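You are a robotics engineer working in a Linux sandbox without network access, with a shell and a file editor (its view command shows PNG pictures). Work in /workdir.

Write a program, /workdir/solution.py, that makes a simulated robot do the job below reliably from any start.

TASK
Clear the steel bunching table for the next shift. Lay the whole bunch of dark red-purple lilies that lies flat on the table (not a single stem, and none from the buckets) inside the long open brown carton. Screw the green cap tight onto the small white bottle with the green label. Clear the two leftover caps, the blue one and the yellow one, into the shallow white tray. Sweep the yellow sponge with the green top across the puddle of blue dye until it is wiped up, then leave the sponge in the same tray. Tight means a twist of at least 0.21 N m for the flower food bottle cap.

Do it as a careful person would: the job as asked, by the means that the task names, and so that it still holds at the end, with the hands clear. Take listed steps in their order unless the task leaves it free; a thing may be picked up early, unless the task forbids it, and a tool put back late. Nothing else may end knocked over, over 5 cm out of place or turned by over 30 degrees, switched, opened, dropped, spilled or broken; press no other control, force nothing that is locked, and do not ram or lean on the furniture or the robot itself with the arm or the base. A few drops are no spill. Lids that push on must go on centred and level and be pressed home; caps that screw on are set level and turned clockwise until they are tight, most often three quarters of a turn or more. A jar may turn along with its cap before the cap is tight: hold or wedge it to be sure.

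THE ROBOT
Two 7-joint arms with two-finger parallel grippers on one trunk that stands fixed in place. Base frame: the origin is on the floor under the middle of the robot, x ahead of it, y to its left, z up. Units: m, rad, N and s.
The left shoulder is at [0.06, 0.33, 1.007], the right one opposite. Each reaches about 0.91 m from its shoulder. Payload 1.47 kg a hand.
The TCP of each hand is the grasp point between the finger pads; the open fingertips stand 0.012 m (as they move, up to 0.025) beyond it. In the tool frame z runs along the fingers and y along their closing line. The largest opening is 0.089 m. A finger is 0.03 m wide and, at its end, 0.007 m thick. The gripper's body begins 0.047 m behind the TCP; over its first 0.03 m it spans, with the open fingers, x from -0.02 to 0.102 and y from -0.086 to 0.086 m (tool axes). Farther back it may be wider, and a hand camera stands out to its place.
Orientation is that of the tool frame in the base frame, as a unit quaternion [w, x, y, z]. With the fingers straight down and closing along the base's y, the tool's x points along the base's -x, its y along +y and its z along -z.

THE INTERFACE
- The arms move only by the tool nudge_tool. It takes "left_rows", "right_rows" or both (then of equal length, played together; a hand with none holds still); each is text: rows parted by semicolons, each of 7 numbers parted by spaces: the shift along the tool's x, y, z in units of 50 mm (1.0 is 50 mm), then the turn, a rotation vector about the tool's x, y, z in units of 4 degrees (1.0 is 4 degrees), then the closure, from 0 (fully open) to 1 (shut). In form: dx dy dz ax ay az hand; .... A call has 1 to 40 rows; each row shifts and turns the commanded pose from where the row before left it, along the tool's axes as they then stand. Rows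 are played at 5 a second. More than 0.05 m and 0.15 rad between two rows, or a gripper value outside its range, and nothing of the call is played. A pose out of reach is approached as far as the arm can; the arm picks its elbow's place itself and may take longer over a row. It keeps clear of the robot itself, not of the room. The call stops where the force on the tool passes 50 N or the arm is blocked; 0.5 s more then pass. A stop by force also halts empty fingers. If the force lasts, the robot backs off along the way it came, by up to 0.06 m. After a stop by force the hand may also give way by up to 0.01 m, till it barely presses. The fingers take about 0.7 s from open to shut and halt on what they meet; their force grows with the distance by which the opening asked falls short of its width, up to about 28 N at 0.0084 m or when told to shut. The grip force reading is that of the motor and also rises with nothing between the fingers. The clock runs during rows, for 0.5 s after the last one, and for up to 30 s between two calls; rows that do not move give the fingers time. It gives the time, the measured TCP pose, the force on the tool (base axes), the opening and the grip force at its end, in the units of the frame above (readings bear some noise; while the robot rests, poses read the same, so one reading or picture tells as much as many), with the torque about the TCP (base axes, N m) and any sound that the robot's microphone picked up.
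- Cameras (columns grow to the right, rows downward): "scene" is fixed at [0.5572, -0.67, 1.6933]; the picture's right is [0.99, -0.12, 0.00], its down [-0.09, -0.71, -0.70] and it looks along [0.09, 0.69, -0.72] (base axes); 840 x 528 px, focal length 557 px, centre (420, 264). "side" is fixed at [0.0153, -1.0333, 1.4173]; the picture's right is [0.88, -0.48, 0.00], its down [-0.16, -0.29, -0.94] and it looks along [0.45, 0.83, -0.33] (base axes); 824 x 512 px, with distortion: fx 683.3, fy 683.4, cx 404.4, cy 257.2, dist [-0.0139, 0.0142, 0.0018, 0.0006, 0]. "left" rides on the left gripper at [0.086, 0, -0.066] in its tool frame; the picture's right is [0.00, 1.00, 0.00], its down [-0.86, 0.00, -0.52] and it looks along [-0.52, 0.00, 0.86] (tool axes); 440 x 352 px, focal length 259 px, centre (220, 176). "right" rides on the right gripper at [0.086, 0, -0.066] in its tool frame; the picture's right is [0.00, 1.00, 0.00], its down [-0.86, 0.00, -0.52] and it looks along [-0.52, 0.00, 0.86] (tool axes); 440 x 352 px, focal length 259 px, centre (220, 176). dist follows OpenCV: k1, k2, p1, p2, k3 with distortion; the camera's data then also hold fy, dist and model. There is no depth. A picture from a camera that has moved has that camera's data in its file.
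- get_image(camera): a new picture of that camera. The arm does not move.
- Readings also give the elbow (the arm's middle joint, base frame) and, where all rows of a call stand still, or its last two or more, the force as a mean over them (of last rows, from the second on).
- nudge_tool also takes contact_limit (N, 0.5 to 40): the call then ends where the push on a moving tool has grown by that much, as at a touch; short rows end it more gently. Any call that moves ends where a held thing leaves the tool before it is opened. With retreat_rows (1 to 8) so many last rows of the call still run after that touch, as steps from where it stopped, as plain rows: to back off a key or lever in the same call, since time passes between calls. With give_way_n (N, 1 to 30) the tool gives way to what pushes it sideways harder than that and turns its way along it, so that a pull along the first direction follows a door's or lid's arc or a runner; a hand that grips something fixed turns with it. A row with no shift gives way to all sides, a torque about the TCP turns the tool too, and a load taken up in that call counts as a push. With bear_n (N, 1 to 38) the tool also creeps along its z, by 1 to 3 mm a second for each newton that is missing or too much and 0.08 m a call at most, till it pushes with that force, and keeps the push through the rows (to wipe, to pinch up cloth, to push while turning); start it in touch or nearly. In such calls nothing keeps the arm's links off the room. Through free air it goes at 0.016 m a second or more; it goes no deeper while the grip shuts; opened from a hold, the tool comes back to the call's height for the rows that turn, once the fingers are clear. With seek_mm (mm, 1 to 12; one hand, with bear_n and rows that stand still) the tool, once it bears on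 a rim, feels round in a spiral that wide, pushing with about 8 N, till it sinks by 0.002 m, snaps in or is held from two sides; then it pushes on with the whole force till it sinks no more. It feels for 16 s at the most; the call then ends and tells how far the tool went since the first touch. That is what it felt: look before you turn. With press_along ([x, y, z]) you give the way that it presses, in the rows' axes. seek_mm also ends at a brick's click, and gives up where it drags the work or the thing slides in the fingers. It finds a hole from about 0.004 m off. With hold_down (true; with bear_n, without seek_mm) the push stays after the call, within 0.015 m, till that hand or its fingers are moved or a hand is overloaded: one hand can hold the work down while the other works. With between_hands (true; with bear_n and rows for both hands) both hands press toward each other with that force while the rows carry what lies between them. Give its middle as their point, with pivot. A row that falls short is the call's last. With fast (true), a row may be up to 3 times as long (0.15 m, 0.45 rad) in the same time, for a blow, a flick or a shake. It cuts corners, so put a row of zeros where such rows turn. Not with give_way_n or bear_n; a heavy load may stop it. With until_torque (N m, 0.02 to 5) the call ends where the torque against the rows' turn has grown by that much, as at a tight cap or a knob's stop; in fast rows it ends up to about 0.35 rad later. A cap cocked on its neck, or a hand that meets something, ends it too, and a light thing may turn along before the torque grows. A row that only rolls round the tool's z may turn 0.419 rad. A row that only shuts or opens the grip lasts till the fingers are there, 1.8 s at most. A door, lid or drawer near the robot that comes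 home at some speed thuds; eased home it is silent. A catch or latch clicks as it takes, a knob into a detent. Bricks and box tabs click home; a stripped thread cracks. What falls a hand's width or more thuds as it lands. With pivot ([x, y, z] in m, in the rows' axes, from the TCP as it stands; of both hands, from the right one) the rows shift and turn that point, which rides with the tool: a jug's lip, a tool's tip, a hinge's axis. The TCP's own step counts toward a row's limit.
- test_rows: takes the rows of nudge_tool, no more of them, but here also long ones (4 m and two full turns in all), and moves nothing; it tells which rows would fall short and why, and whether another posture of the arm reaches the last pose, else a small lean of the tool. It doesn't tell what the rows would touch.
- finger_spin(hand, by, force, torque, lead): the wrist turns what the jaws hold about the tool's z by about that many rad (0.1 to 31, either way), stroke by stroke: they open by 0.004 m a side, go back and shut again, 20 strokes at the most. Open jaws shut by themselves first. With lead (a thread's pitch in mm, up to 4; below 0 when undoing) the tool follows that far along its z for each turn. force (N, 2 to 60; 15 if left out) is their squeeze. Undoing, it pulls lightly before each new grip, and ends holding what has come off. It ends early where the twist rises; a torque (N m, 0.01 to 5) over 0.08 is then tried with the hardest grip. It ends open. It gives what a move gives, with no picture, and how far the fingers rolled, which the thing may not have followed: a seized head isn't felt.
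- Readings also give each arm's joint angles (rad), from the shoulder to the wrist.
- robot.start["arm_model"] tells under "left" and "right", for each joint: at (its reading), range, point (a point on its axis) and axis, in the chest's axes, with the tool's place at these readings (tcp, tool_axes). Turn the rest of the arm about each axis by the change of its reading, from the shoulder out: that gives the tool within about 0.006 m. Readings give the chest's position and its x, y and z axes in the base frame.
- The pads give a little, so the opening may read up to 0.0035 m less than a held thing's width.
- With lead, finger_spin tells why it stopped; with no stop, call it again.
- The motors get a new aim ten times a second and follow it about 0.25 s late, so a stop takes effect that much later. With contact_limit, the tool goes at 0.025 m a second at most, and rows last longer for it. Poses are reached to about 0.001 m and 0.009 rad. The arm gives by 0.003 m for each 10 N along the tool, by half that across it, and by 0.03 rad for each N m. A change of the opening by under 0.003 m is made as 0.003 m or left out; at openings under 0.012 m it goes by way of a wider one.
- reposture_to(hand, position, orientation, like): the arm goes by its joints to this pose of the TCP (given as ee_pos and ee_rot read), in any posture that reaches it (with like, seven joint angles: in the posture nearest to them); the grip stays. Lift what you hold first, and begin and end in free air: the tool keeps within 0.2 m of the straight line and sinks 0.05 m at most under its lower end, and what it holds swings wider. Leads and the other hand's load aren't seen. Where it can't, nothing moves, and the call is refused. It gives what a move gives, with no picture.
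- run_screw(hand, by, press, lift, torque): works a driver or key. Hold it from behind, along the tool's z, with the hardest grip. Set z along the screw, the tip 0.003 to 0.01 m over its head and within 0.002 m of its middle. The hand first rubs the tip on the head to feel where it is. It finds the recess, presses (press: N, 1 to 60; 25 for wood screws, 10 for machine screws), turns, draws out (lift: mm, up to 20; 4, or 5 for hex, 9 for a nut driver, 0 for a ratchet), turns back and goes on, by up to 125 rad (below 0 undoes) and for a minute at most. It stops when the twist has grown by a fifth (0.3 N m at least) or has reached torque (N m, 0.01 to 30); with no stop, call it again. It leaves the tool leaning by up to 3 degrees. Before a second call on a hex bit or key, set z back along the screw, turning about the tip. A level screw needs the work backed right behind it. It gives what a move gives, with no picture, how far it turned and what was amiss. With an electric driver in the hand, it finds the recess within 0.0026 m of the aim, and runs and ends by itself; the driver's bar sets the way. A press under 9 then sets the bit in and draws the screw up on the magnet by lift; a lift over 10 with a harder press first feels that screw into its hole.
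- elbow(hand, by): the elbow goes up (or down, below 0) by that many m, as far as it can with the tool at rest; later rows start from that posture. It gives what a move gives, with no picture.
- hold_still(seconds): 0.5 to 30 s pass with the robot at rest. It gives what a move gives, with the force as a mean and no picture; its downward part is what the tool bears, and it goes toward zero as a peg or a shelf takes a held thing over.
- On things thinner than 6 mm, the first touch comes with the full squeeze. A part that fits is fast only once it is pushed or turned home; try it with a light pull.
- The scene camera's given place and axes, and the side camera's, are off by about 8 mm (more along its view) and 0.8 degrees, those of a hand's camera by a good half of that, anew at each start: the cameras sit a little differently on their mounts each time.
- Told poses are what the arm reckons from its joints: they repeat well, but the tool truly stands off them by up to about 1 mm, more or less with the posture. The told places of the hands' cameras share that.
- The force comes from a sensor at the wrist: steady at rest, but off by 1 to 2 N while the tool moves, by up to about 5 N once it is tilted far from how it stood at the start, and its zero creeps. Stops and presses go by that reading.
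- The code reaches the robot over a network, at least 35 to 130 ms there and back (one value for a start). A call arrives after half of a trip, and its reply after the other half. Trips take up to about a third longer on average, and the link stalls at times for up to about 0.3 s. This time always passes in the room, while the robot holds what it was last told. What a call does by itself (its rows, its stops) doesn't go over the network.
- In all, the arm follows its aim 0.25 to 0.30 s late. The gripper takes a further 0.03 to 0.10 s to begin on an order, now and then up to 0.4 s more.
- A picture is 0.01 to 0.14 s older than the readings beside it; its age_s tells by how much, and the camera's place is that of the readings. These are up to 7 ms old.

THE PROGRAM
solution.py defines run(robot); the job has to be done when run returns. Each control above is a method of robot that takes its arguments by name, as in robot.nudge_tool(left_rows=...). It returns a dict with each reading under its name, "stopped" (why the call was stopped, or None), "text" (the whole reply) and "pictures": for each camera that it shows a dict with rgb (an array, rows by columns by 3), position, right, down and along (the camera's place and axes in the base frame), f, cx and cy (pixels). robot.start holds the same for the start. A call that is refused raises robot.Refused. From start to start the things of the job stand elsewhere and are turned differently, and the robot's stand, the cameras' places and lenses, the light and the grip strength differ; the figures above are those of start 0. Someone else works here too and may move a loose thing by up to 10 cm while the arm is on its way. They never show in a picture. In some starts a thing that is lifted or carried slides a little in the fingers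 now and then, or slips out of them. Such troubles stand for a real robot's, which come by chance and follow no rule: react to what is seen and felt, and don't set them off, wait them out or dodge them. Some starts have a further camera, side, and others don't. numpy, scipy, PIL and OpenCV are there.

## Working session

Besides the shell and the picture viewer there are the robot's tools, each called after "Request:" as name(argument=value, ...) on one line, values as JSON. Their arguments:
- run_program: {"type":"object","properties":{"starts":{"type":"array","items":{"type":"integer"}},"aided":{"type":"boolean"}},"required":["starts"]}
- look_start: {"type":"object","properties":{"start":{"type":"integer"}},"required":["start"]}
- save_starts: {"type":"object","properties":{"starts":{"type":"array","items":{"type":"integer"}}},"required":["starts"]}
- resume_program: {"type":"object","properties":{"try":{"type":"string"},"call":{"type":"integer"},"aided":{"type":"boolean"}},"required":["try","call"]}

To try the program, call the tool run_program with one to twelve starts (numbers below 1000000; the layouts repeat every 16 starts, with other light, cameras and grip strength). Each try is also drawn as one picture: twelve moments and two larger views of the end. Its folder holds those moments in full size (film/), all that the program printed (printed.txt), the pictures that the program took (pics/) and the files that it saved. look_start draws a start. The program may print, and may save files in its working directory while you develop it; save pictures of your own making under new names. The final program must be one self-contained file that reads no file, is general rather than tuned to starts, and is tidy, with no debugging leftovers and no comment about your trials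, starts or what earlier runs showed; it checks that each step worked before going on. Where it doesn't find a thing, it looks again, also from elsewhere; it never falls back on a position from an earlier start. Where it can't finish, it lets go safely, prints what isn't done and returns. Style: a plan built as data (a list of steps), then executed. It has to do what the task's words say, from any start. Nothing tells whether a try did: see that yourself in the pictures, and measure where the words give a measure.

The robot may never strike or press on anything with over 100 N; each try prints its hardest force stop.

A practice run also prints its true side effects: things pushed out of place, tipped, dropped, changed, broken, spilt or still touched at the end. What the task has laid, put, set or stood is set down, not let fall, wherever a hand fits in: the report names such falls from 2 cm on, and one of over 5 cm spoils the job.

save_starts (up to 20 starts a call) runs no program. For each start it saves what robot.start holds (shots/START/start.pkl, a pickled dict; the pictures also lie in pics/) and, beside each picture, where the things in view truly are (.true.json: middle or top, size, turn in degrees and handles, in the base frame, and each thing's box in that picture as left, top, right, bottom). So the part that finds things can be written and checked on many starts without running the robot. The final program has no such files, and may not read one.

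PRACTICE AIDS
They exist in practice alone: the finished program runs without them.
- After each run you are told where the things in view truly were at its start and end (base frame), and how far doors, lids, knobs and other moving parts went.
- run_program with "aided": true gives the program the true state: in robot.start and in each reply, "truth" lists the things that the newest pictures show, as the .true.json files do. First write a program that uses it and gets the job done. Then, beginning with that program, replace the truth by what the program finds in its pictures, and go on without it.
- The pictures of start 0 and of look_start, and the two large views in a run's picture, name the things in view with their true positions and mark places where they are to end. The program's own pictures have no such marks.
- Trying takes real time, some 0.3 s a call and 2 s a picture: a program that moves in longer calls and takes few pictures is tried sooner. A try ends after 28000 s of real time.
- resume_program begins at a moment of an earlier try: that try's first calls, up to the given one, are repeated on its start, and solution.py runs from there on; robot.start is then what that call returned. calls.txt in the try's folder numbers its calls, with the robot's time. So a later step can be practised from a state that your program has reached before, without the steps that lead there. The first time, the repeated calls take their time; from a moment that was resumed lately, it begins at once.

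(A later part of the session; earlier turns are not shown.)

```bash
cd /workdir && wc -l src/*.py && cat src/10_head.py src/30_vision.py
```

```text
  143 src/10_head.py
  348 src/30_vision.py
  315 src/40_motion.py
  172 src/50_job.py
  165 src/60_bunch.py
  272 src/70_caps.py
   76 src/80_wipe.py
   70 src/90_plan.py
 1561 total
"""Clears the bunching table: lilies into the carton, the green cap onto the bottle,
the spare caps into the tray, the dye wiped up and the sponge left in the tray.

Things are found with the two hand cameras, whose mounts are calibrated on the way.
Grasps and paths are chosen against a simple model of the hands and the table.
The job itself is the list PLAN at the end of the file.
"""
from dataclasses import dataclass
from itertools import product

import cv2
import numpy as np
from scipy.ndimage import gaussian_filter1d
from scipy.optimize import least_squares, minimize
from scipy.sparse.csgraph import dijkstra
from scipy.spatial.transform import Rotation

# Sizes of the things, in m.
CAP_RADIUS, CAP_HEIGHT = 0.019, 0.016
BOTTLE_RADIUS, BOTTLE_HEIGHT = 0.034, 0.168
MOUTH_RADIUS, COLLAR_RADIUS, COLLAR_HEIGHT = 0.0148, 0.0175, 0.150
CAPPED_HEIGHT = 0.174
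CARTON_SIZE = np.array([0.66, 0.22, 0.125])
TRAY_SIZE = np.array([0.22, 0.16, 0.035])
SPONGE_SIZE = np.array([0.092, 0.063, 0.032])
WALL = 0.004                # of the carton and the tray, and their floors
BUNCH_LENGTH = 0.545
BUNCH_BALANCE = 0.24        # from the cut ends to the balance point
BUNCH_SLOPE = 0.10          # a lying bunch rises toward its blooms
STEMS_HEIGHT = 0.038        # of the stems' middle at the balance point

UP = np.array([0.0, 0.0, 1.0])


class StepFailed(Exception):
    """A step did not work; the message says why."""


# ---------------------------------------------------------------- geometry

def turn(vector):
    return Rotation.from_rotvec(vector).as_matrix()


def turn_vector(matrix):
    return Rotation.from_matrix(matrix).as_rotvec()


def norm(vector):
    return np.linalg.norm(vector, axis=-1)


def unit(vector):
    return vector / norm(vector)[..., None]


def wrap(angle, period=2 * np.pi):
    return (angle + period / 2) % period - period / 2


def level(angle):
    """The horizontal unit vector (or vectors) with that heading."""
    return np.stack([np.cos(angle), np.sin(angle), np.zeros_like(angle)], axis=-1)


def heading(vector):
    return float(np.arctan2(vector[1], vector[0]))


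def at_height(point, z):
    return np.array([point[0], point[1], z])


def angles(first, last, step):
    """From first to last degrees, in rad."""
    return np.radians(np.arange(first, last + 1e-6, step))


def grid(reach, count):
    """Level offsets that fill a square."""
    return np.array([(x, y, 0) for x, y in product(np.linspace(-reach, reach, count), repeat=2)])


# A pose is [x, y, z, spin, lean x, lean y]: the fingers point down with the tool's x at the
# heading spin, and are then swung out by the lean's length (rad) in the lean's direction.

def axes_of(poses):
    x = level(poses[..., 3])
    down = np.broadcast_to(-UP, x.shape)
    swing = np.stack([poses[..., 5], -poses[..., 4], np.zeros_like(poses[..., 4])], axis=-1)
    return turn(swing) @ np.stack([x, np.cross(down, x), down], axis=-1)


def pose_of(position, axes):
    z = axes[:, 2]
    lean = np.arccos(np.clip(-z[2], -1, 1)) * level(heading(z))
    return np.array([*position, heading(turn(np.cross(UP, lean)) @ axes[:, 0]), *lean[:2]])


def pose_at(point, spin, tilt=0.0, offset=(0, 0, 0), toward=None):
    """The pose that has point at that offset in the tool frame; it leans along spin unless told."""
    pose = np.array([*point, spin, *(tilt * level(spin if toward is None else toward)[:2])])
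    return shifted(pose, -axes_of(pose) @ offset)


def swung(pose, pivot, angle):
    """The pose, turned about the vertical through pivot."""
    spin = turn(angle * UP)
    return np.array([*(pivot + spin @ (pose[:3] - pivot)), pose[3] + angle, *(spin[:2, :2] @ pose[4:])])


def shifted(poses, shift):
    return poses + np.concatenate([shift, np.zeros_like(shift)], axis=-1)


def raised(poses, height):
    return shifted(poses, height * UP)


def travel(change):
    """The size of a change of pose, with turns counted by the way of the hand's outer parts."""
    return np.maximum(norm(change[..., :3]), 0.25 * (abs(change[..., 3]) + norm(change[..., 4:])))


def path_through(poses, step):
    """Poses at most a step apart along the straight legs between these, without the first."""
    return np.concatenate([np.linspace(a, b, int(travel(b - a) / step) + 2)[1:]
                           for a, b in zip(poses, poses[1:])])


@dataclass
class Thing:
    """Where a thing is: the middle of its top (the balance point of the bunch) and its heading."""
    at: np.ndarray
    yaw: float = 0.0

    def local(self, points):
        return (points - self.at) @ turn(self.yaw * UP)

    def place(self, offsets):
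        return self.at + np.asarray(offsets) @ turn(self.yaw * UP).T


# ---------------------------------------------------------------- seeing

# Hue from, hue to (OpenCV's 0 to 180), least saturation, least value.
COLOURS = {
    "green": (54, 84, 80, 45),
    "blue": (100, 120, 110, 55),
    "yellow": (20, 31, 150, 110),
    "brown": (11, 21, 75, 70),
    "stem": (30, 56, 100, 25),
    "bloom": (160, 186, 130, 30),
    "dye": (96, 120, 38, 40),
}
SEARCH_X, SEARCH_Y = (0.25, 1.2), (-0.75, 0.75)


class View:
    """One picture of a hand camera, with the place from which it was taken."""

    def __init__(self, side, picture, fingers, mount):
        self.side = side
        self.f, self.centre = picture["f"], np.array([picture["cx"], picture["cy"]]) - 0.5
        self.told_at = np.array(picture["position"], float)
        self.told_axes = np.column_stack([picture[k] for k in ("right", "down", "along")])
        self.remount(mount)
        self.rgb = self.balanced(np.ascontiguousarray(picture["rgb"], np.uint8))
        smooth = cv2.GaussianBlur(self.rgb, (0, 0), 0.7)
        self.grey = smooth.mean(axis=2)
        self.hsv = cv2.cvtColor(smooth.clip(0, 255).astype(np.uint8), cv2.COLOR_RGB2HSV)
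        self.free = np.ones(self.grey.shape, np.uint8)
        for ball in fingers:
            radius = self.f * (ball[3] + 0.007) / ((ball[:3] - self.at) @ self.axes[:, 2])
            cv2.circle(self.free, [int(v) for v in self.pixel(ball[:3])], int(radius), 0, -1)

    @staticmethod
    def balanced(rgb):
        """Takes the colour cast out, judging by the grey and white parts of the picture."""
        hsv = cv2.cvtColor(rgb, cv2.COLOR_RGB2HSV)
        neutral = rgb[(hsv[..., 1] < 75) & (hsv[..., 2] > 70) & (hsv[..., 2] < 250)].astype(float)
        cast = np.median(neutral / neutral.mean(1, keepdims=True), 0) if len(neutral) > 500 else 1
        return (rgb / cast).astype(np.float32)

    def remount(self, mount):
        """Corrects the camera's told place by a shift and a turn in its own axes."""
        self.at = self.told_at + self.told_axes @ mount[:3]
        self.axes = self.told_axes @ turn(mount[3:])

    def pixel(self, points):
        seen = (points - self.at) @ self.axes
        return self.centre + self.f * seen[..., :2] / np.maximum(seen[..., 2:], 1e-3)

    def on_level(self, pixels, z):
        """Where the rays through these pixels meet the height z."""
        flat = (np.asarray(pixels, float) - self.centre) / self.f
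        rays = flat @ self.axes[:, :2].T + self.axes[:, 2]
        return self.at + rays * ((z - self.at[2]) / np.minimum(rays[..., 2], -1e-3))[..., None]

    def sample(self, image, points):
        """The image's values at a 2D array of points in the room; zero outside the picture."""
        uv = self.pixel(points).clip(-9, 9999).astype(np.float32)
        return cv2.remap(image.astype(np.float32), uv[..., 0], uv[..., 1], cv2.INTER_LINEAR)

    def shows(self, points):
        return self.sample(self.free, np.atleast_2d(points)[None])[0] > 0.99

    def grain(self, point):
        """The size of a pixel at that point."""
        return (point - self.at) @ self.axes[:, 2] / self.f

    def mask(self, colour):
        low, high, saturation, value = COLOURS[colour]
        hue, s, v = np.moveaxis(self.hsv.astype(int), 2, 0)
        return (((hue - low) % 180 <= high - low) & (s >= saturation) & (v >= value)) * self.free

    def edges(self, points, normals, span, image=None):
        """How far along each normal the strongest edge lies, and its strength.

        With a one-channel image, only edges where it rises along the normal count."""
        steps = np.linspace(-span, span, 41)
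        lines = points[:, None] + steps[None, :, None] * normals[:, None]
        per_pixel = self.grain(points.mean(0)) / (steps[1] - steps[0])
        values = self.sample(self.rgb if image is None else image, lines)
        slope = gaussian_filter1d(values, max(0.6 * per_pixel, 0.7), axis=1, order=1, mode="nearest")
        slope = norm(slope) if image is None else slope
        peak = slope.argmax(1)
        near = abs(np.arange(len(steps)) - peak[:, None]) <= max(1.5 * per_pixel, 1)
        weight = np.maximum(slope - 0.7 * slope.max(1, keepdims=True), 0) * near + 1e-9
        usable = (self.sample(self.free, lines).min(1) > 0.99) & (peak > 2) & (peak < len(steps) - 3)
        return weight @ steps / weight.sum(1), slope.max(1).clip(0) * per_pixel * usable


def disc(size):
    return cv2.getStructuringElement(cv2.MORPH_ELLIPSE, (size, size))


def blobs(mask, opening=3):
    """The outlines of a mask's patches in pixels, largest first."""
    mask = cv2.morphologyEx(mask, cv2.MORPH_OPEN, disc(opening))
    outlines = cv2.findContours(mask, cv2.RETR_EXTERNAL, cv2.CHAIN_APPROX_NONE)[0]
    return [c[:, 0] for c in sorted(outlines, key=cv2.contourArea, reverse=True) if len(c) > 12]


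def bounding_box(points):
    """The middle, the long and short side, the heading and the filled share of a level outline."""
    flat = (1000 * points[:, :2]).astype(np.float32)
    middle, (a, b), angle = cv2.minAreaRect(flat)
    return (at_height(np.divide(middle, 1000), points[0, 2]), max(a, b) / 1000, min(a, b) / 1000,
            np.radians(angle if a > b else angle + 90), cv2.contourArea(flat) / max(a * b, 1))


def robust_fit(terms, values, weights, tolerance):
    """Linear least squares that discounts outliers; also gives the share of rows that agree."""
    trust = weights
    for scale in (4, 2, 1, 1):
        answer = np.linalg.lstsq(terms * trust[:, None], values * trust, rcond=1e-3)[0]
        miss = (terms @ answer - values) / tolerance
        trust = weights / (1 + (miss / scale) ** 2)
    return answer, np.mean((abs(miss) < 1.5) & (weights > 0.3))


def fit_circle(view, centre, radius, image=None, arc=np.pi):
    """Fits a level circle to the picture's edges, using the arc that faces away from the camera."""
    normals = level(heading(centre - view.at) + np.linspace(-arc, arc, 48))
    share = 0.0
    for span in (0.003, 0.0015, 0.0015):
        grain = view.grain(centre)
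        offsets, strength = view.edges(centre + radius * normals, normals, span + 2 * grain, image)
        terms = np.column_stack([normals[:, :2], np.ones(len(normals))])
        step, share = robust_fit(terms, offsets, np.minimum(strength / 12, 1), 0.4 * grain + 1e-4)
        centre, radius = centre + [step[0], step[1], 0], radius + step[2]
    return centre, radius, share


def fit_rectangle(views, thing, size, spans):
    """Fits a level rectangle of a known size to the edges in several pictures."""
    along = np.linspace(-0.44, 0.44, 30)
    sides = [(np.array(n), np.array(t)) for n, t in (((1, 0, 0), (0, 1, 0)), ((0, 1, 0), (1, 0, 0)))]
    outline = np.array([(s * n / 2 + a * t) * size for n, t in sides for s in (1, -1) for a in along])
    facing = np.array([s * n for n, _ in sides for s in (1, -1) for _ in along], float)
    terms = np.tile(np.column_stack([facing[:, :2], np.cross(outline, facing)[:, 2] / size[0]]),
                    (len(views), 1))
    for span in spans:
        normals = facing @ turn(thing.yaw * UP).T
        offsets, strength = np.hstack([v.edges(thing.place(outline), normals, span) for v in views])
        step, _ = robust_fit(terms, offsets, np.minimum(strength / 8, 1), 0.002)
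        thing = Thing(thing.place([step[0], step[1], 0]), thing.yaw + step[2] / size[0])
    return thing


def level_map(views, z, evidence, cell):
    """Evidence from the pictures, laid onto a map of the height z and averaged."""
    x, y = np.meshgrid(np.arange(*SEARCH_X, cell), np.arange(*SEARCH_Y, cell))
    points = np.dstack([x, y, np.full_like(x, z)])
    total = sum(view.sample(evidence(view) * view.free, points) for view in views)
    count = sum(view.sample(view.free, points) for view in views)
    return points, total / np.maximum(count, 1)


def outline_score(chart, outline, cell):
    """For each cell of a map, the mean evidence along an outline drawn round it."""
    reach = int(norm(outline).max() / cell) + 2
    kernel = np.zeros((2 * reach + 1,) * 2, np.uint8)
    corners = np.round(16 * (outline[:, :2] / cell + reach)).astype(np.int32)
    cv2.polylines(kernel, [corners], True, 255, 1, cv2.LINE_AA, 4)
    return cv2.filter2D(chart, -1, kernel / np.float32(kernel.sum()), borderType=cv2.BORDER_CONSTANT)


def find_rim(views, z, size, edges, lining, yaws):
    """The rectangle at the height z with the most edges along it and lining inside, and its score."""
    points, edge_chart = level_map(views, z, edges, 0.0015)
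    points, edge_chart = points[::2, ::2], cv2.GaussianBlur(edge_chart, (0, 0), 1)[::2, ::2]
    lining_chart = level_map(views, z, lining, 0.0015)[1][::2, ::2]
    corners = np.array([(1, 1, 0), (-1, 1, 0), (-1, -1, 0), (1, -1, 0)]) / 2
    best = (0.0, None)
    for yaw in yaws:
        score = outline_score(edge_chart, corners * (size - WALL) @ turn(yaw * UP).T, 0.003)
        score *= outline_score(lining_chart, corners * (size - 0.03) @ turn(yaw * UP).T, 0.003) > 0.6
        if score.max() > best[0]:
            best = (score.max(), Thing(points.reshape(-1, 3)[score.argmax()], yaw))
    return best


def white_lines(view):
    ridge = cv2.morphologyEx(view.grey, cv2.MORPH_TOPHAT, disc(9))
    return np.clip(8 * ridge / (view.grey + 20) - 0.15, 0, 1) * (view.hsv[..., 1] < 45) * (view.grey > 100)


def brown_edges(view):
    slope = np.hypot(*np.gradient(view.grey))
    return np.clip(30 * slope / (view.grey + 20) - 0.2, 0, 1) * cv2.dilate(view.mask("brown"), disc(5))


def greenness(view):
    red, green, blue = np.moveaxis(cv2.GaussianBlur(view.rgb, (0, 0), 0.7), 2, 0)
    return np.maximum(green - np.maximum(red, blue), 0)


def green_lines(view):
    ridge = cv2.morphologyEx(greenness(view), cv2.MORPH_TOPHAT, disc(15))
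    return cv2.dilate(np.clip(ridge / 14 - 0.3, 0, 1), disc(3))


def whiteness(view):
    return view.rgb.min(axis=2)


def find_tray(views, table):
    score, tray = find_rim(views, table + TRAY_SIZE[2], TRAY_SIZE, white_lines,
                           lambda view: view.hsv[..., 1] < 60, angles(-90, 88, 2))
    return tray if score > 0.3 else None


def find_carton(views, table):
    score, carton = find_rim(views, table + CARTON_SIZE[2], CARTON_SIZE, brown_edges,
                             lambda view: view.mask("brown"), angles(50, 130, 1))
    return fit_rectangle(views, carton, CARTON_SIZE, (0.009, 0.006)) if score > 0.3 else None


def find_sponge(view, z):
    """The sponge, by its green top at the height z."""
    for outline in blobs(view.mask("green"), 5):
        middle, long, short, yaw, filled = bounding_box(view.on_level(outline, z))
        if abs(long - SPONGE_SIZE[0]) < 0.014 and abs(short - SPONGE_SIZE[1]) < 0.011 and filled > 0.8:
            return fit_rectangle([view], Thing(middle, yaw), SPONGE_SIZE, (0.005,))
    return None


def round_patches(view, colour, z):
    """Guesses for the middle of a cap's top: the far ends of patches that are as wide as a cap."""
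    cell = 0.002
    points, chart = level_map([view], z, lambda v: cv2.morphologyEx(v.mask(colour), cv2.MORPH_CLOSE, disc(5)), cell)
    depth = cell * cv2.distanceTransform(np.uint8(chart > 0.5), cv2.DIST_L2, cv2.DIST_MASK_PRECISE)
    peaks = (depth >= cv2.dilate(depth, disc(9))) & (abs(depth - CAP_RADIUS) < 0.005)
    steps = np.arange(0, 0.04, 0.0005)
    for column, row in cv2.connectedComponentsWithStats(np.uint8(peaks))[3][1:].astype(int):
        middle = points[row, column]
        away = level(heading(middle - view.at))
        inside = view.sample(view.mask(colour), (middle + steps[:, None] * away)[None])[0] > 0.5
        yield middle + away * (steps[np.argmin(inside | (steps < 0.014))] - CAP_RADIUS)


def find_cap(view, colour, z, expected=()):
    """A cap that lies flat with its top at about the height z."""
    best = (0.6, None)
    guesses = [at_height(point, z) for point in expected] + list(round_patches(view, colour, z))
    for guess, image in product(guesses, (None, 255 - view.hsv[..., 1])):
        centre, radius, share = fit_circle(view, guess, CAP_RADIUS, image, arc=1.75)
        filled = view.sample(view.mask(colour), (centre + 0.8 * CAP_RADIUS * level(angles(0, 345, 15)))[None]).mean()
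        share *= 1 if image is None else 0.8
        if abs(radius - CAP_RADIUS) < 0.003 and filled > 0.7 and share > best[0]:
            best = (share, Thing(centre))
    return best[1]


def find_held_cap(view, expected):
    """The top of the green cap between the fingers, by the two stretches of outline that they leave free."""
    far = level(heading(expected - view.at) + angles(-55, 55, 5))
    outward = np.vstack([far, -far])
    outline = CAP_RADIUS * outward - CAP_HEIGHT * np.repeat([0, 1], len(far))[:, None] * UP
    centres = expected + grid(0.012, 81)
    inner, outer = (view.sample(greenness(view), centres[:, None] + outline + r * outward) for r in (-0.0007, 0.0007))
    best = (inner - outer).mean(1).argmax()
    return centres[best] if np.mean(outer[best] < 0.7 * inner[best]) > 0.4 else None


def find_bottle(view, table):
    """The open bottle, by the white rim round its darker mouth, over the green collar."""
    ring, cell = level(angles(0, 350, 10)), 0.0015
    points, white = level_map([view], table + BOTTLE_HEIGHT, whiteness, cell)
    collars = level_map([view], table + COLLAR_HEIGHT, green_lines, cell)[1]
    rim, inside = (outline_score(white, ring * (MOUTH_RADIUS + r), cell) for r in (0.001, -0.004))
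    collar = cv2.dilate(outline_score(collars, ring * COLLAR_RADIUS, cell), disc(3))
    score = (rim - inside) / (rim + 40) * collar
    if score.max() < 0.07:
        return None
    centres = points.reshape(-1, 3)[score.argmax()] + grid(0.003, 25)
    rim, inside = (view.sample(whiteness(view), centres[:, None] + ring * (MOUTH_RADIUS + r))
                   for r in (0.0008, -0.0008))
    best = np.sqrt((rim - inside).clip(0) / (rim + 40)).mean(1).argmax()
    colourless = view.sample(view.hsv[..., 1], (centres[best] + ring * 0.7 * MOUTH_RADIUS)[None])[0] < 70
    return Thing(centres[best]) if np.mean(colourless & (rim[best] > inside[best] + 2)) > 0.75 else None


def find_bunch(view, z):
    """The lying bunch whose balance point is at the height z, headed toward its blooms."""
    blooms = view.mask("bloom")
    plant = view.mask("stem") | blooms
    count, labels = cv2.connectedComponents(cv2.dilate(plant, disc(9)))
    for label in sorted(range(1, count), key=lambda k: -np.sum(labels == k))[:5]:
        rows, columns = np.nonzero((labels == label) & (plant > 0))
        pixels, red = np.column_stack([columns, rows]), blooms[rows, columns] > 0
        if red.sum() < 200 or (~red).sum() < 800:
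            continue
        points = view.on_level(pixels, z)
        bunch = Thing(points.mean(0), heading(points[red].mean(0) - points[~red].mean(0)))
        for _ in range(4):
            along, across, _ = bunch.local(points).T
            end = np.percentile(along, 0.1)
            stems = (along > end + 0.01) & (along < end + BUNCH_BALANCE + 0.02)
            if stems.sum() < 50:
                break
            slope, side = np.polyfit(along[stems] - end - BUNCH_BALANCE, across[stems], 1)
            bunch = Thing(bunch.place([end + BUNCH_BALANCE, side, 0]), bunch.yaw + np.arctan(slope))
            points = view.on_level(pixels, z + BUNCH_SLOPE * bunch.local(points)[:, 0].clip(-0.3, 0.3))
        else:
            along, across, _ = bunch.local(points).T
            if -0.03 < np.ptp(along) - BUNCH_LENGTH < 0.08 and 0.004 < across[stems].std() < 0.012:
                return bunch
    return None


def stems_offset(view, bunch, first, last):
    """How far to the side of their expected line the stems lie, along that stretch of it."""
    along, across = np.meshgrid(np.linspace(first, last, 30), np.linspace(-0.05, 0.05, 101))
    points = bunch.place(np.dstack([along, across, BUNCH_SLOPE * along]))
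    stems = across[view.sample(view.mask("stem"), points) > 0.5]
    return np.median(stems) if len(stems) > 200 and stems.std() < 0.014 else None


def coloured_points(view, colour, z):
    rows, columns = np.nonzero(cv2.morphologyEx(view.mask(colour), cv2.MORPH_OPEN, disc(3)))
    return view.on_level(np.column_stack([columns, rows]), z)


def calibrate(sightings, table):
    """Solves for the hand cameras' mounts and the table's height from sightings of the caps.

    A sighting is (view, colour, pixel). Gives the mounts, the height and the usual miss."""
    sides = ("left", "right")
    colours = sorted({colour for _, colour, _ in sightings})
    guesses = [np.median([view.on_level(pixel, table + CAP_HEIGHT)[:2]
                          for view, seen, pixel in sightings if seen == colour], 0)
               for colour in colours]
    spread = np.tile([0.003, 0.003, 0.005, 0.006, 0.006, 0.006], 2)

    def misses(values):
        errors = []
        for view, colour, pixel in sightings:
            view.remount(values[:12].reshape(2, 6)[sides.index(view.side)])
            top = at_height(values[13:].reshape(-1, 2)[colours.index(colour)], values[12] + CAP_HEIGHT)
            errors.append((view.pixel(top) - pixel) / 0.5)
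        return np.concatenate(errors + [values[:12] / spread])

    values = np.concatenate([np.zeros(12), [table], *guesses])
    for loss in ("soft_l1", "cauchy"):
        values = least_squares(misses, values, loss=loss, f_scale=2.0, x_scale=0.005).x
    return dict(zip(sides, values[:12].reshape(2, 6))), values[12], np.median(abs(misses(values)[:-12])) / 2
```

```bash
cd /workdir && cat src/40_motion.py
```

```text
# ---------------------------------------------------------------- clearance

OPEN = 0.089
FULL_STRETCH = 0.649        # from the shoulder to the wrist
WRIST_BACK, WRIST_ASIDE = 0.247, 0.076
SPIN_LIMIT = np.radians(125)
REST_POSTURE = [0.0, -0.8, 0.0, 2.2, 0.0, 1.1, 0.0]
CAMERA_AT, CAMERA_CLEAR_RAY = np.array([0.086, 0, -0.066]), np.array([-0.34, 0, 0.94])


def fingertip(width):
    """How far the fingertips stand beyond the TCP at that opening."""
    return np.sqrt(0.055 ** 2 - (width / 2 - 0.009) ** 2) - 0.030


def finger_balls(width):
    """The fingers as balls [x, y, z, radius] in the tool frame."""
    y, z = width / 2, fingertip(width)
    one = [(x, y + r, z - back, r)
           for back, r, xs in ((0.004, 0.004, (-0.012, 0, 0.012)), (0.014, 0.004, (-0.012, 0.012)),
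                               (0.024, 0.005, (-0.011, 0, 0.011)), (0.036, 0.008, (-0.008, 0.008)))
           for x in xs]
    one += [(0, y + 0.014, z - 0.050, 0.015), (0, y + 0.026, z - 0.061, 0.015)]
    return np.concatenate([one, np.multiply(one, (1, -1, 1, 1))])


def hand_balls(width):
    """The whole hand, with its camera, as balls in the tool frame."""
    side = [(0, width / 4 + 0.03, fingertip(width) / 2 - 0.076, 0.016), (0, 0.028, -0.067, 0.022),
            (0, 0.025, -0.090, 0.028), (0, 0.018, -0.115, 0.033), (0, 0.008, -0.140, 0.038),
            (0, 0.012, -0.165, 0.038), (-0.042, 0.008, -0.095, 0.016), (-0.042, 0.008, -0.11, 0.016)]
    middle = [(0, 0, -0.067, 0.022), (0, 0, -0.2, 0.04), (0, 0, -0.24, 0.048),
              (0.092, 0, -0.076, 0.019), (0.07, 0, -0.098, 0.012), (0.05, 0, -0.117, 0.012)]
    return np.concatenate([finger_balls(width), side, np.multiply(side, (1, -1, 1, 1)), middle])


@dataclass
class Block:
    """An upright prism with a rounded rectangle for its plan; if hollow, only its walls."""
    top: Thing
    half: tuple = (0.0, 0.0)
    rounding: float = 0.0
    height: float = 2.0
    hollow: bool = False

    def plan_distance(self, points):
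        beyond = abs(self.top.local(points)[..., :2]) - self.half
        outside = norm(np.maximum(beyond, 0)) + np.minimum(beyond.max(-1), 0) - self.rounding
        return abs(outside + WALL / 2) - WALL / 2 if self.hollow else outside

    def distance(self, points):
        aside = self.plan_distance(points)
        above = abs(points[..., 2] - self.top.at[2] + self.height / 2) - self.height / 2
        return np.hypot(aside.clip(0), above.clip(0)) + np.maximum(aside, above).clip(None, 0)


def gaps(blocks, centres, radii):
    """The distance of each ball from the nearest block."""
    return np.min([block.distance(centres) for block in blocks], axis=0) - radii


def cheapest_chain(costs, is_free):
    """The cheapest chain of nodes from the first to the last over free links, or None."""
    checked, last = set(), len(costs) - 1
    for _ in range(500):
        totals, onward = dijkstra(costs, indices=last, return_predecessors=True)
        if np.isinf(totals[0]):
            break
        chain = [0]
        while chain[-1] != last:
            chain.append(onward[chain[-1]])
        links = set(zip(chain, chain[1:])) - checked
        blocked = [link for link in links if not is_free(*link)]
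        if not blocked:
            return chain
        checked |= links
        for a, b in blocked:
            costs[[a, b]] *= 1.1
            costs[:, [a, b]] *= 1.1
            costs[a, b] = costs[b, a] = np.inf
    return None


# ---------------------------------------------------------------- moving

class Arm:
    """One arm with its hand and camera."""

    def __init__(self, job, side):
        self.job, self.side = job, side
        self.sign = 1 if side == "left" else -1
        start = job.robot.start
        self.shoulder = np.add(start["chest position"], start["arm_model"][side]["point"][0])
        self.asked_width = OPEN
        self.holding = None             # the name of what it carries
        self.load = np.zeros((0, 4))    # and that thing as balls in the tool frame
        self.taken_at = None
        self.mount = np.zeros(6)
        self.rest = pose_at(self.shoulder + [0.34, 0.12 * self.sign, 0.21], 0.0, np.radians(38))

    def read(self, name):
        return np.array(self.job.readings[f"{self.side}_{name}"], float)

    @property
    def pose(self):
        w, x, y, z = self.read("ee_rot")
        return self.unwound(pose_of(self.read("ee_pos"), Rotation.from_quat([x, y, z, w]).as_matrix()))

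    @property
    def other(self):
        return self.job.right if self.side == "left" else self.job.left

    def bearing(self, points):
        return np.arctan2(points[..., 1] - self.shoulder[1], points[..., 0] - self.shoulder[0])

    def twist(self, poses):
        """The spin, counted from the direction in which the arm reaches."""
        return wrap(poses[..., 3] - self.bearing(poses))

    def unwound(self, poses):
        """The same poses, with the spin on the turn that the last joint can follow."""
        poses = np.array(poses, float)
        poses[..., 3] = self.bearing(poses) + self.twist(poses)
        return poses

    def wrist(self, poses):
        z = axes_of(poses)[..., 2]
        behind = poses[..., :3] - WRIST_BACK * z
        out = behind - self.shoulder
        return behind - WRIST_ASIDE * unit(out - z * np.sum(out * z, axis=-1, keepdims=True))

    def slack(self, poses):
        """How far the arm is from being stretched straight."""
        return FULL_STRETCH - norm(self.wrist(poses) - self.shoulder)

    def within_reach(self, poses, slack=0.02):
        """The poses, drawn toward the shoulder at their height as far as needed."""
        for _ in range(3):
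            inward = unit((self.shoulder - self.wrist(poses)) * (1, 1, 0))
            poses = shifted(poses, inward * np.maximum(slack - self.slack(poses), 0)[..., None])
        return poses

    def body(self, poses, width=None, load=None):
        """Centres and radii of balls for the hand, its load, the wrist and the forearm."""
        balls = np.concatenate([hand_balls(float(self.read("grip_width")) if width is None else width),
                                self.load if load is None else load])
        poses = np.atleast_2d(poses)
        hand = poses[:, None, :3] + balls[:, :3] @ np.swapaxes(axes_of(poses), 1, 2)
        wrist = self.wrist(poses)[:, None]
        elbow = (wrist + self.shoulder) / 2 + 0.1 * UP
        forearm = wrist + (elbow - wrist) * np.array([[0.0], [0.25], [0.5]])
        return np.concatenate([hand, forearm], axis=1), np.append(balls[:, 3], [0.06] * 3)

    def clearance(self, poses, blocks, width=None, load=None):
        return gaps(blocks, *self.body(poses, width, load)).min(axis=1)

    def room_from_other(self, poses):
        (centres, radii), (others, other_radii) = self.body(poses), self.other.body(self.other.pose)
        return (norm(centres[:, :, None] - others) - radii[:, None] - other_radii).min((1, 2))

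    def above(self, poses, height):
        return self.within_reach(raised(poses, height), 0.008)

    def ease(self, poses, blocks, width, heights=(0.03, 0.06), load=None):
        """How roomy and reachable the poses and the way down to them are; -inf where they won't do."""
        poses = np.atleast_2d(poses)
        stages = [poses] + [self.above(poses, height) for height in heights]
        room = np.min([self.clearance(stage, blocks, width, load) for stage in stages], axis=0)
        slack, twist = self.slack(poses), abs(self.twist(poses))
        score = np.minimum(room, 0.02) + 0.4 * np.minimum(slack, 0.03) - 0.002 * twist ** 2
        return np.where((room > 0.004) & (slack > 0.005) & (twist < SPIN_LIMIT), score, -np.inf)

    def play(self, rows, **options):
        """Plays rows of shifts (m) and turns (rad) in the tool frame; gives why it stopped, if so."""
        closure = np.clip(1 - self.asked_width / OPEN, 0, 1)
        lines = [" ".join(f"{v:.5f}" for v in (*row[:3] / 0.05, *np.degrees(row[3:]) / 4, closure))
                 for row in rows]
        for first in range(0, len(lines), 40):
            text = "; ".join(lines[first:first + 40])
            stopped = self.job.call("nudge_tool", **{f"{self.side}_rows": text}, **options)["stopped"]
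            if stopped:
                return stopped
        return None

    def follow(self, poses, step=0.03, **options):
        """Goes through the poses in straight legs; gives why it stopped, if so."""
        here = self.pose
        path = np.vstack([here, path_through([here, *self.unwound(poses)], step)])
        axes = axes_of(path)
        shifts = np.einsum("nij,ni->nj", axes[:-1], np.diff(path[:, :3], axis=0))
        return self.play(np.hstack([shifts, turn_vector(np.swapaxes(axes[:-1], 1, 2) @ axes[1:])]), **options)

    def move(self, *poses, step=0.03, **options):
        """As follow, where nothing should stop the hand."""
        stopped = self.follow(poses, step, **options)
        if stopped or norm(self.pose[:3] - poses[-1][:3]) > 0.008:
            raise StepFailed(f"the {self.side} hand did not get there: {stopped or 'it fell short'}")

    def route(self, goal, blocks, margin):
        """A short path to the goal that keeps the margin, but for near its ends; loads travel low."""
        ends = np.array([self.pose, self.unwound(goal)])
        room, slack = self.clearance(ends, blocks), self.slack(ends)

        def eased(poses, wanted, at_ends, rate):
            return np.minimum(wanted, (at_ends + rate * travel(poses[:, None] - ends)).min(1))

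        def free(poses):
            return ((self.clearance(poses, blocks) > eased(poses, margin, room, 0.2) - 0.002)
                    & (abs(poses[:, 3] - self.bearing(poses)) < np.pi - 0.1) & (self.room_from_other(poses) > 0.01))

        def leg(start, end):
            path = path_through([start, end], 0.018 if self.holding else 0.028)
            return self.within_reach(path, eased(path, 0.015, slack, 0.1))

        def chain_of(nodes, power, height_cost):
            change = nodes[:, None] - nodes
            height = (nodes[:, None, 2] + nodes[:, 2]) / 2 - ends[:, 2].min()
            costs = (norm(change[..., :3]) + 0.1 * norm(change[..., 3:]) + 0.01) ** power
            chain = cheapest_chain(costs * (1 + height_cost * height),
                                   lambda a, b: free(leg(nodes[a], nodes[b])).all())
            return chain and nodes[chain]

        random = self.job.random
        searches = ((400, 12), (400, 12), (900, 0)) if self.holding else ((0, 0), (300, 0), (900, 0))
        for count, height_cost in searches if room[1] > -0.002 else ():
            shares = random.uniform(-0.3, 1.3, (count, 3)).clip(0, 1)[:, [0, 0, 1, 2, 2, 2]]
            detours = random.normal(size=(count, 6)) * random.uniform(-0.2, 1, (count, 1)).clip(0)
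            nodes = ends[0] + shares * (ends[1] - ends[0]) + detours * [0.1, 0.1, 0, 0.5, 0.1, 0.1]
            nodes = self.within_reach(shifted(nodes, 0.25 * random.uniform(0, 1, (count, 1)) ** 2 * UP), 0.01)
            nodes = np.vstack([ends[0], nodes, ends[1]])
            nodes = chain_of(nodes[np.r_[True, free(nodes)[1:-1], True]], 1.5, height_cost)
            if nodes is not None:
                nodes = chain_of(nodes, 1.0, height_cost)
                return np.concatenate([leg(start, end) for start, end in zip(nodes, nodes[1:])])
        raise StepFailed(f"there is no clear way for the {self.side} hand")

    def askew(self):
        """How far the first joint is turned away from the direction in which the arm reaches."""
        pose = self.pose
        return abs(self.read("joint angles")[0] + self.sign * self.bearing((self.wrist(pose) + pose[:3]) / 2))

    def go(self, goal, margin=0.02, blocks=None):
        """Goes to a pose in free air, round whatever is in the way.

        An elbow that has sagged to one side is raised, or the first joint would run into its end."""
        if travel(self.unwound(goal) - self.pose) > 0.003:
            path = self.route(goal, blocks or self.job.blocks(), margin)
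            for part in np.array_split(path, len(path) // 14 + 1):
                if self.askew() > 0.5:
                    self.job.call("elbow", hand=self.side, by=0.2)
                self.move(*part, step=0.035)

    def park(self):
        """Takes an empty hand to its resting place, and unwinds the arm there if it has got twisted."""
        if self.holding or travel(self.rest - self.pose) < 0.02:
            return
        try:
            self.go(self.rest, margin=0.03)
        except StepFailed:
            if self.clearance(self.pose, self.job.blocks())[0] < 0.09:
                raise
        if travel(self.rest - self.pose) > 0.02 or max(abs(self.read("joint angles") - REST_POSTURE)) > 1.3:
            x, y, z, w = Rotation.from_matrix(axes_of(self.rest)).as_quat().tolist()
            self.job.call("reposture_to", hand=self.side, position=self.rest[:3].tolist(),
                          orientation=[w, x, y, z], like=REST_POSTURE)

    def grip(self, width):
        """Asks for an opening and gives the one that results."""
        self.asked_width = width
        self.play(np.zeros((2, 6)))
        return float(self.read("grip_width"))

    def take_up(self, name, balls):
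        """Notes that the hand now carries a thing, given as balls in the base frame."""
        pose = self.pose
        self.holding, self.taken_at = name, pose
        self.load = np.column_stack([(balls[:, :3] - pose[:3]) @ axes_of(pose), balls[:, 3]])

    def load_middle(self):
        pose = self.pose
        return pose[:3] + axes_of(pose) @ self.load[:, :3].mean(0)

    def feels_load(self):
        return self.read("grip_width") > self.asked_width + 0.001

    def let_go(self, width):
        self.grip(width)
        self.holding, self.load = None, np.zeros((0, 4))

    def lower(self, pose, force=2.5, beyond=0.006):
        """Goes down to where the load should touch, and feels for it; gives the height still left."""
        if not self.follow([raised(pose, 0.005)], contact_limit=force + 1.5):
            self.follow([raised(pose, -beyond)], step=0.0012, contact_limit=force)
        if not self.feels_load():
            raise StepFailed(f"the {self.holding} slipped out")
        return self.pose[2] - pose[2]

    def set_down(self, pose, width):
        if self.lower(pose) > 0.012:
            raise StepFailed(f"the {self.holding} met something on the way down")
        self.let_go(width)
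        self.move(self.above(self.pose, 0.06))

    def look(self, past_fingers=True):
        """A new picture; the fingers are masked unless what they hold is to be seen."""
        picture = self.job.robot.get_image(camera=self.side)["pictures"][self.side]
        pose, fingers = self.pose, finger_balls(float(self.read("grip_width")))
        fingers[:, :3] = pose[:3] + fingers[:, :3] @ axes_of(pose).T
        return View(self.side, picture, fingers if past_fingers else [], self.mount)

    def viewpoint(self, target, distance, spin=0.0, tilt=np.radians(25), toward=None):
        """A pose within reach from which the camera sees the target clear of the fingers."""
        return self.within_reach(pose_at(target, spin, tilt, CAMERA_AT + distance * CAMERA_CLEAR_RAY, toward))
```

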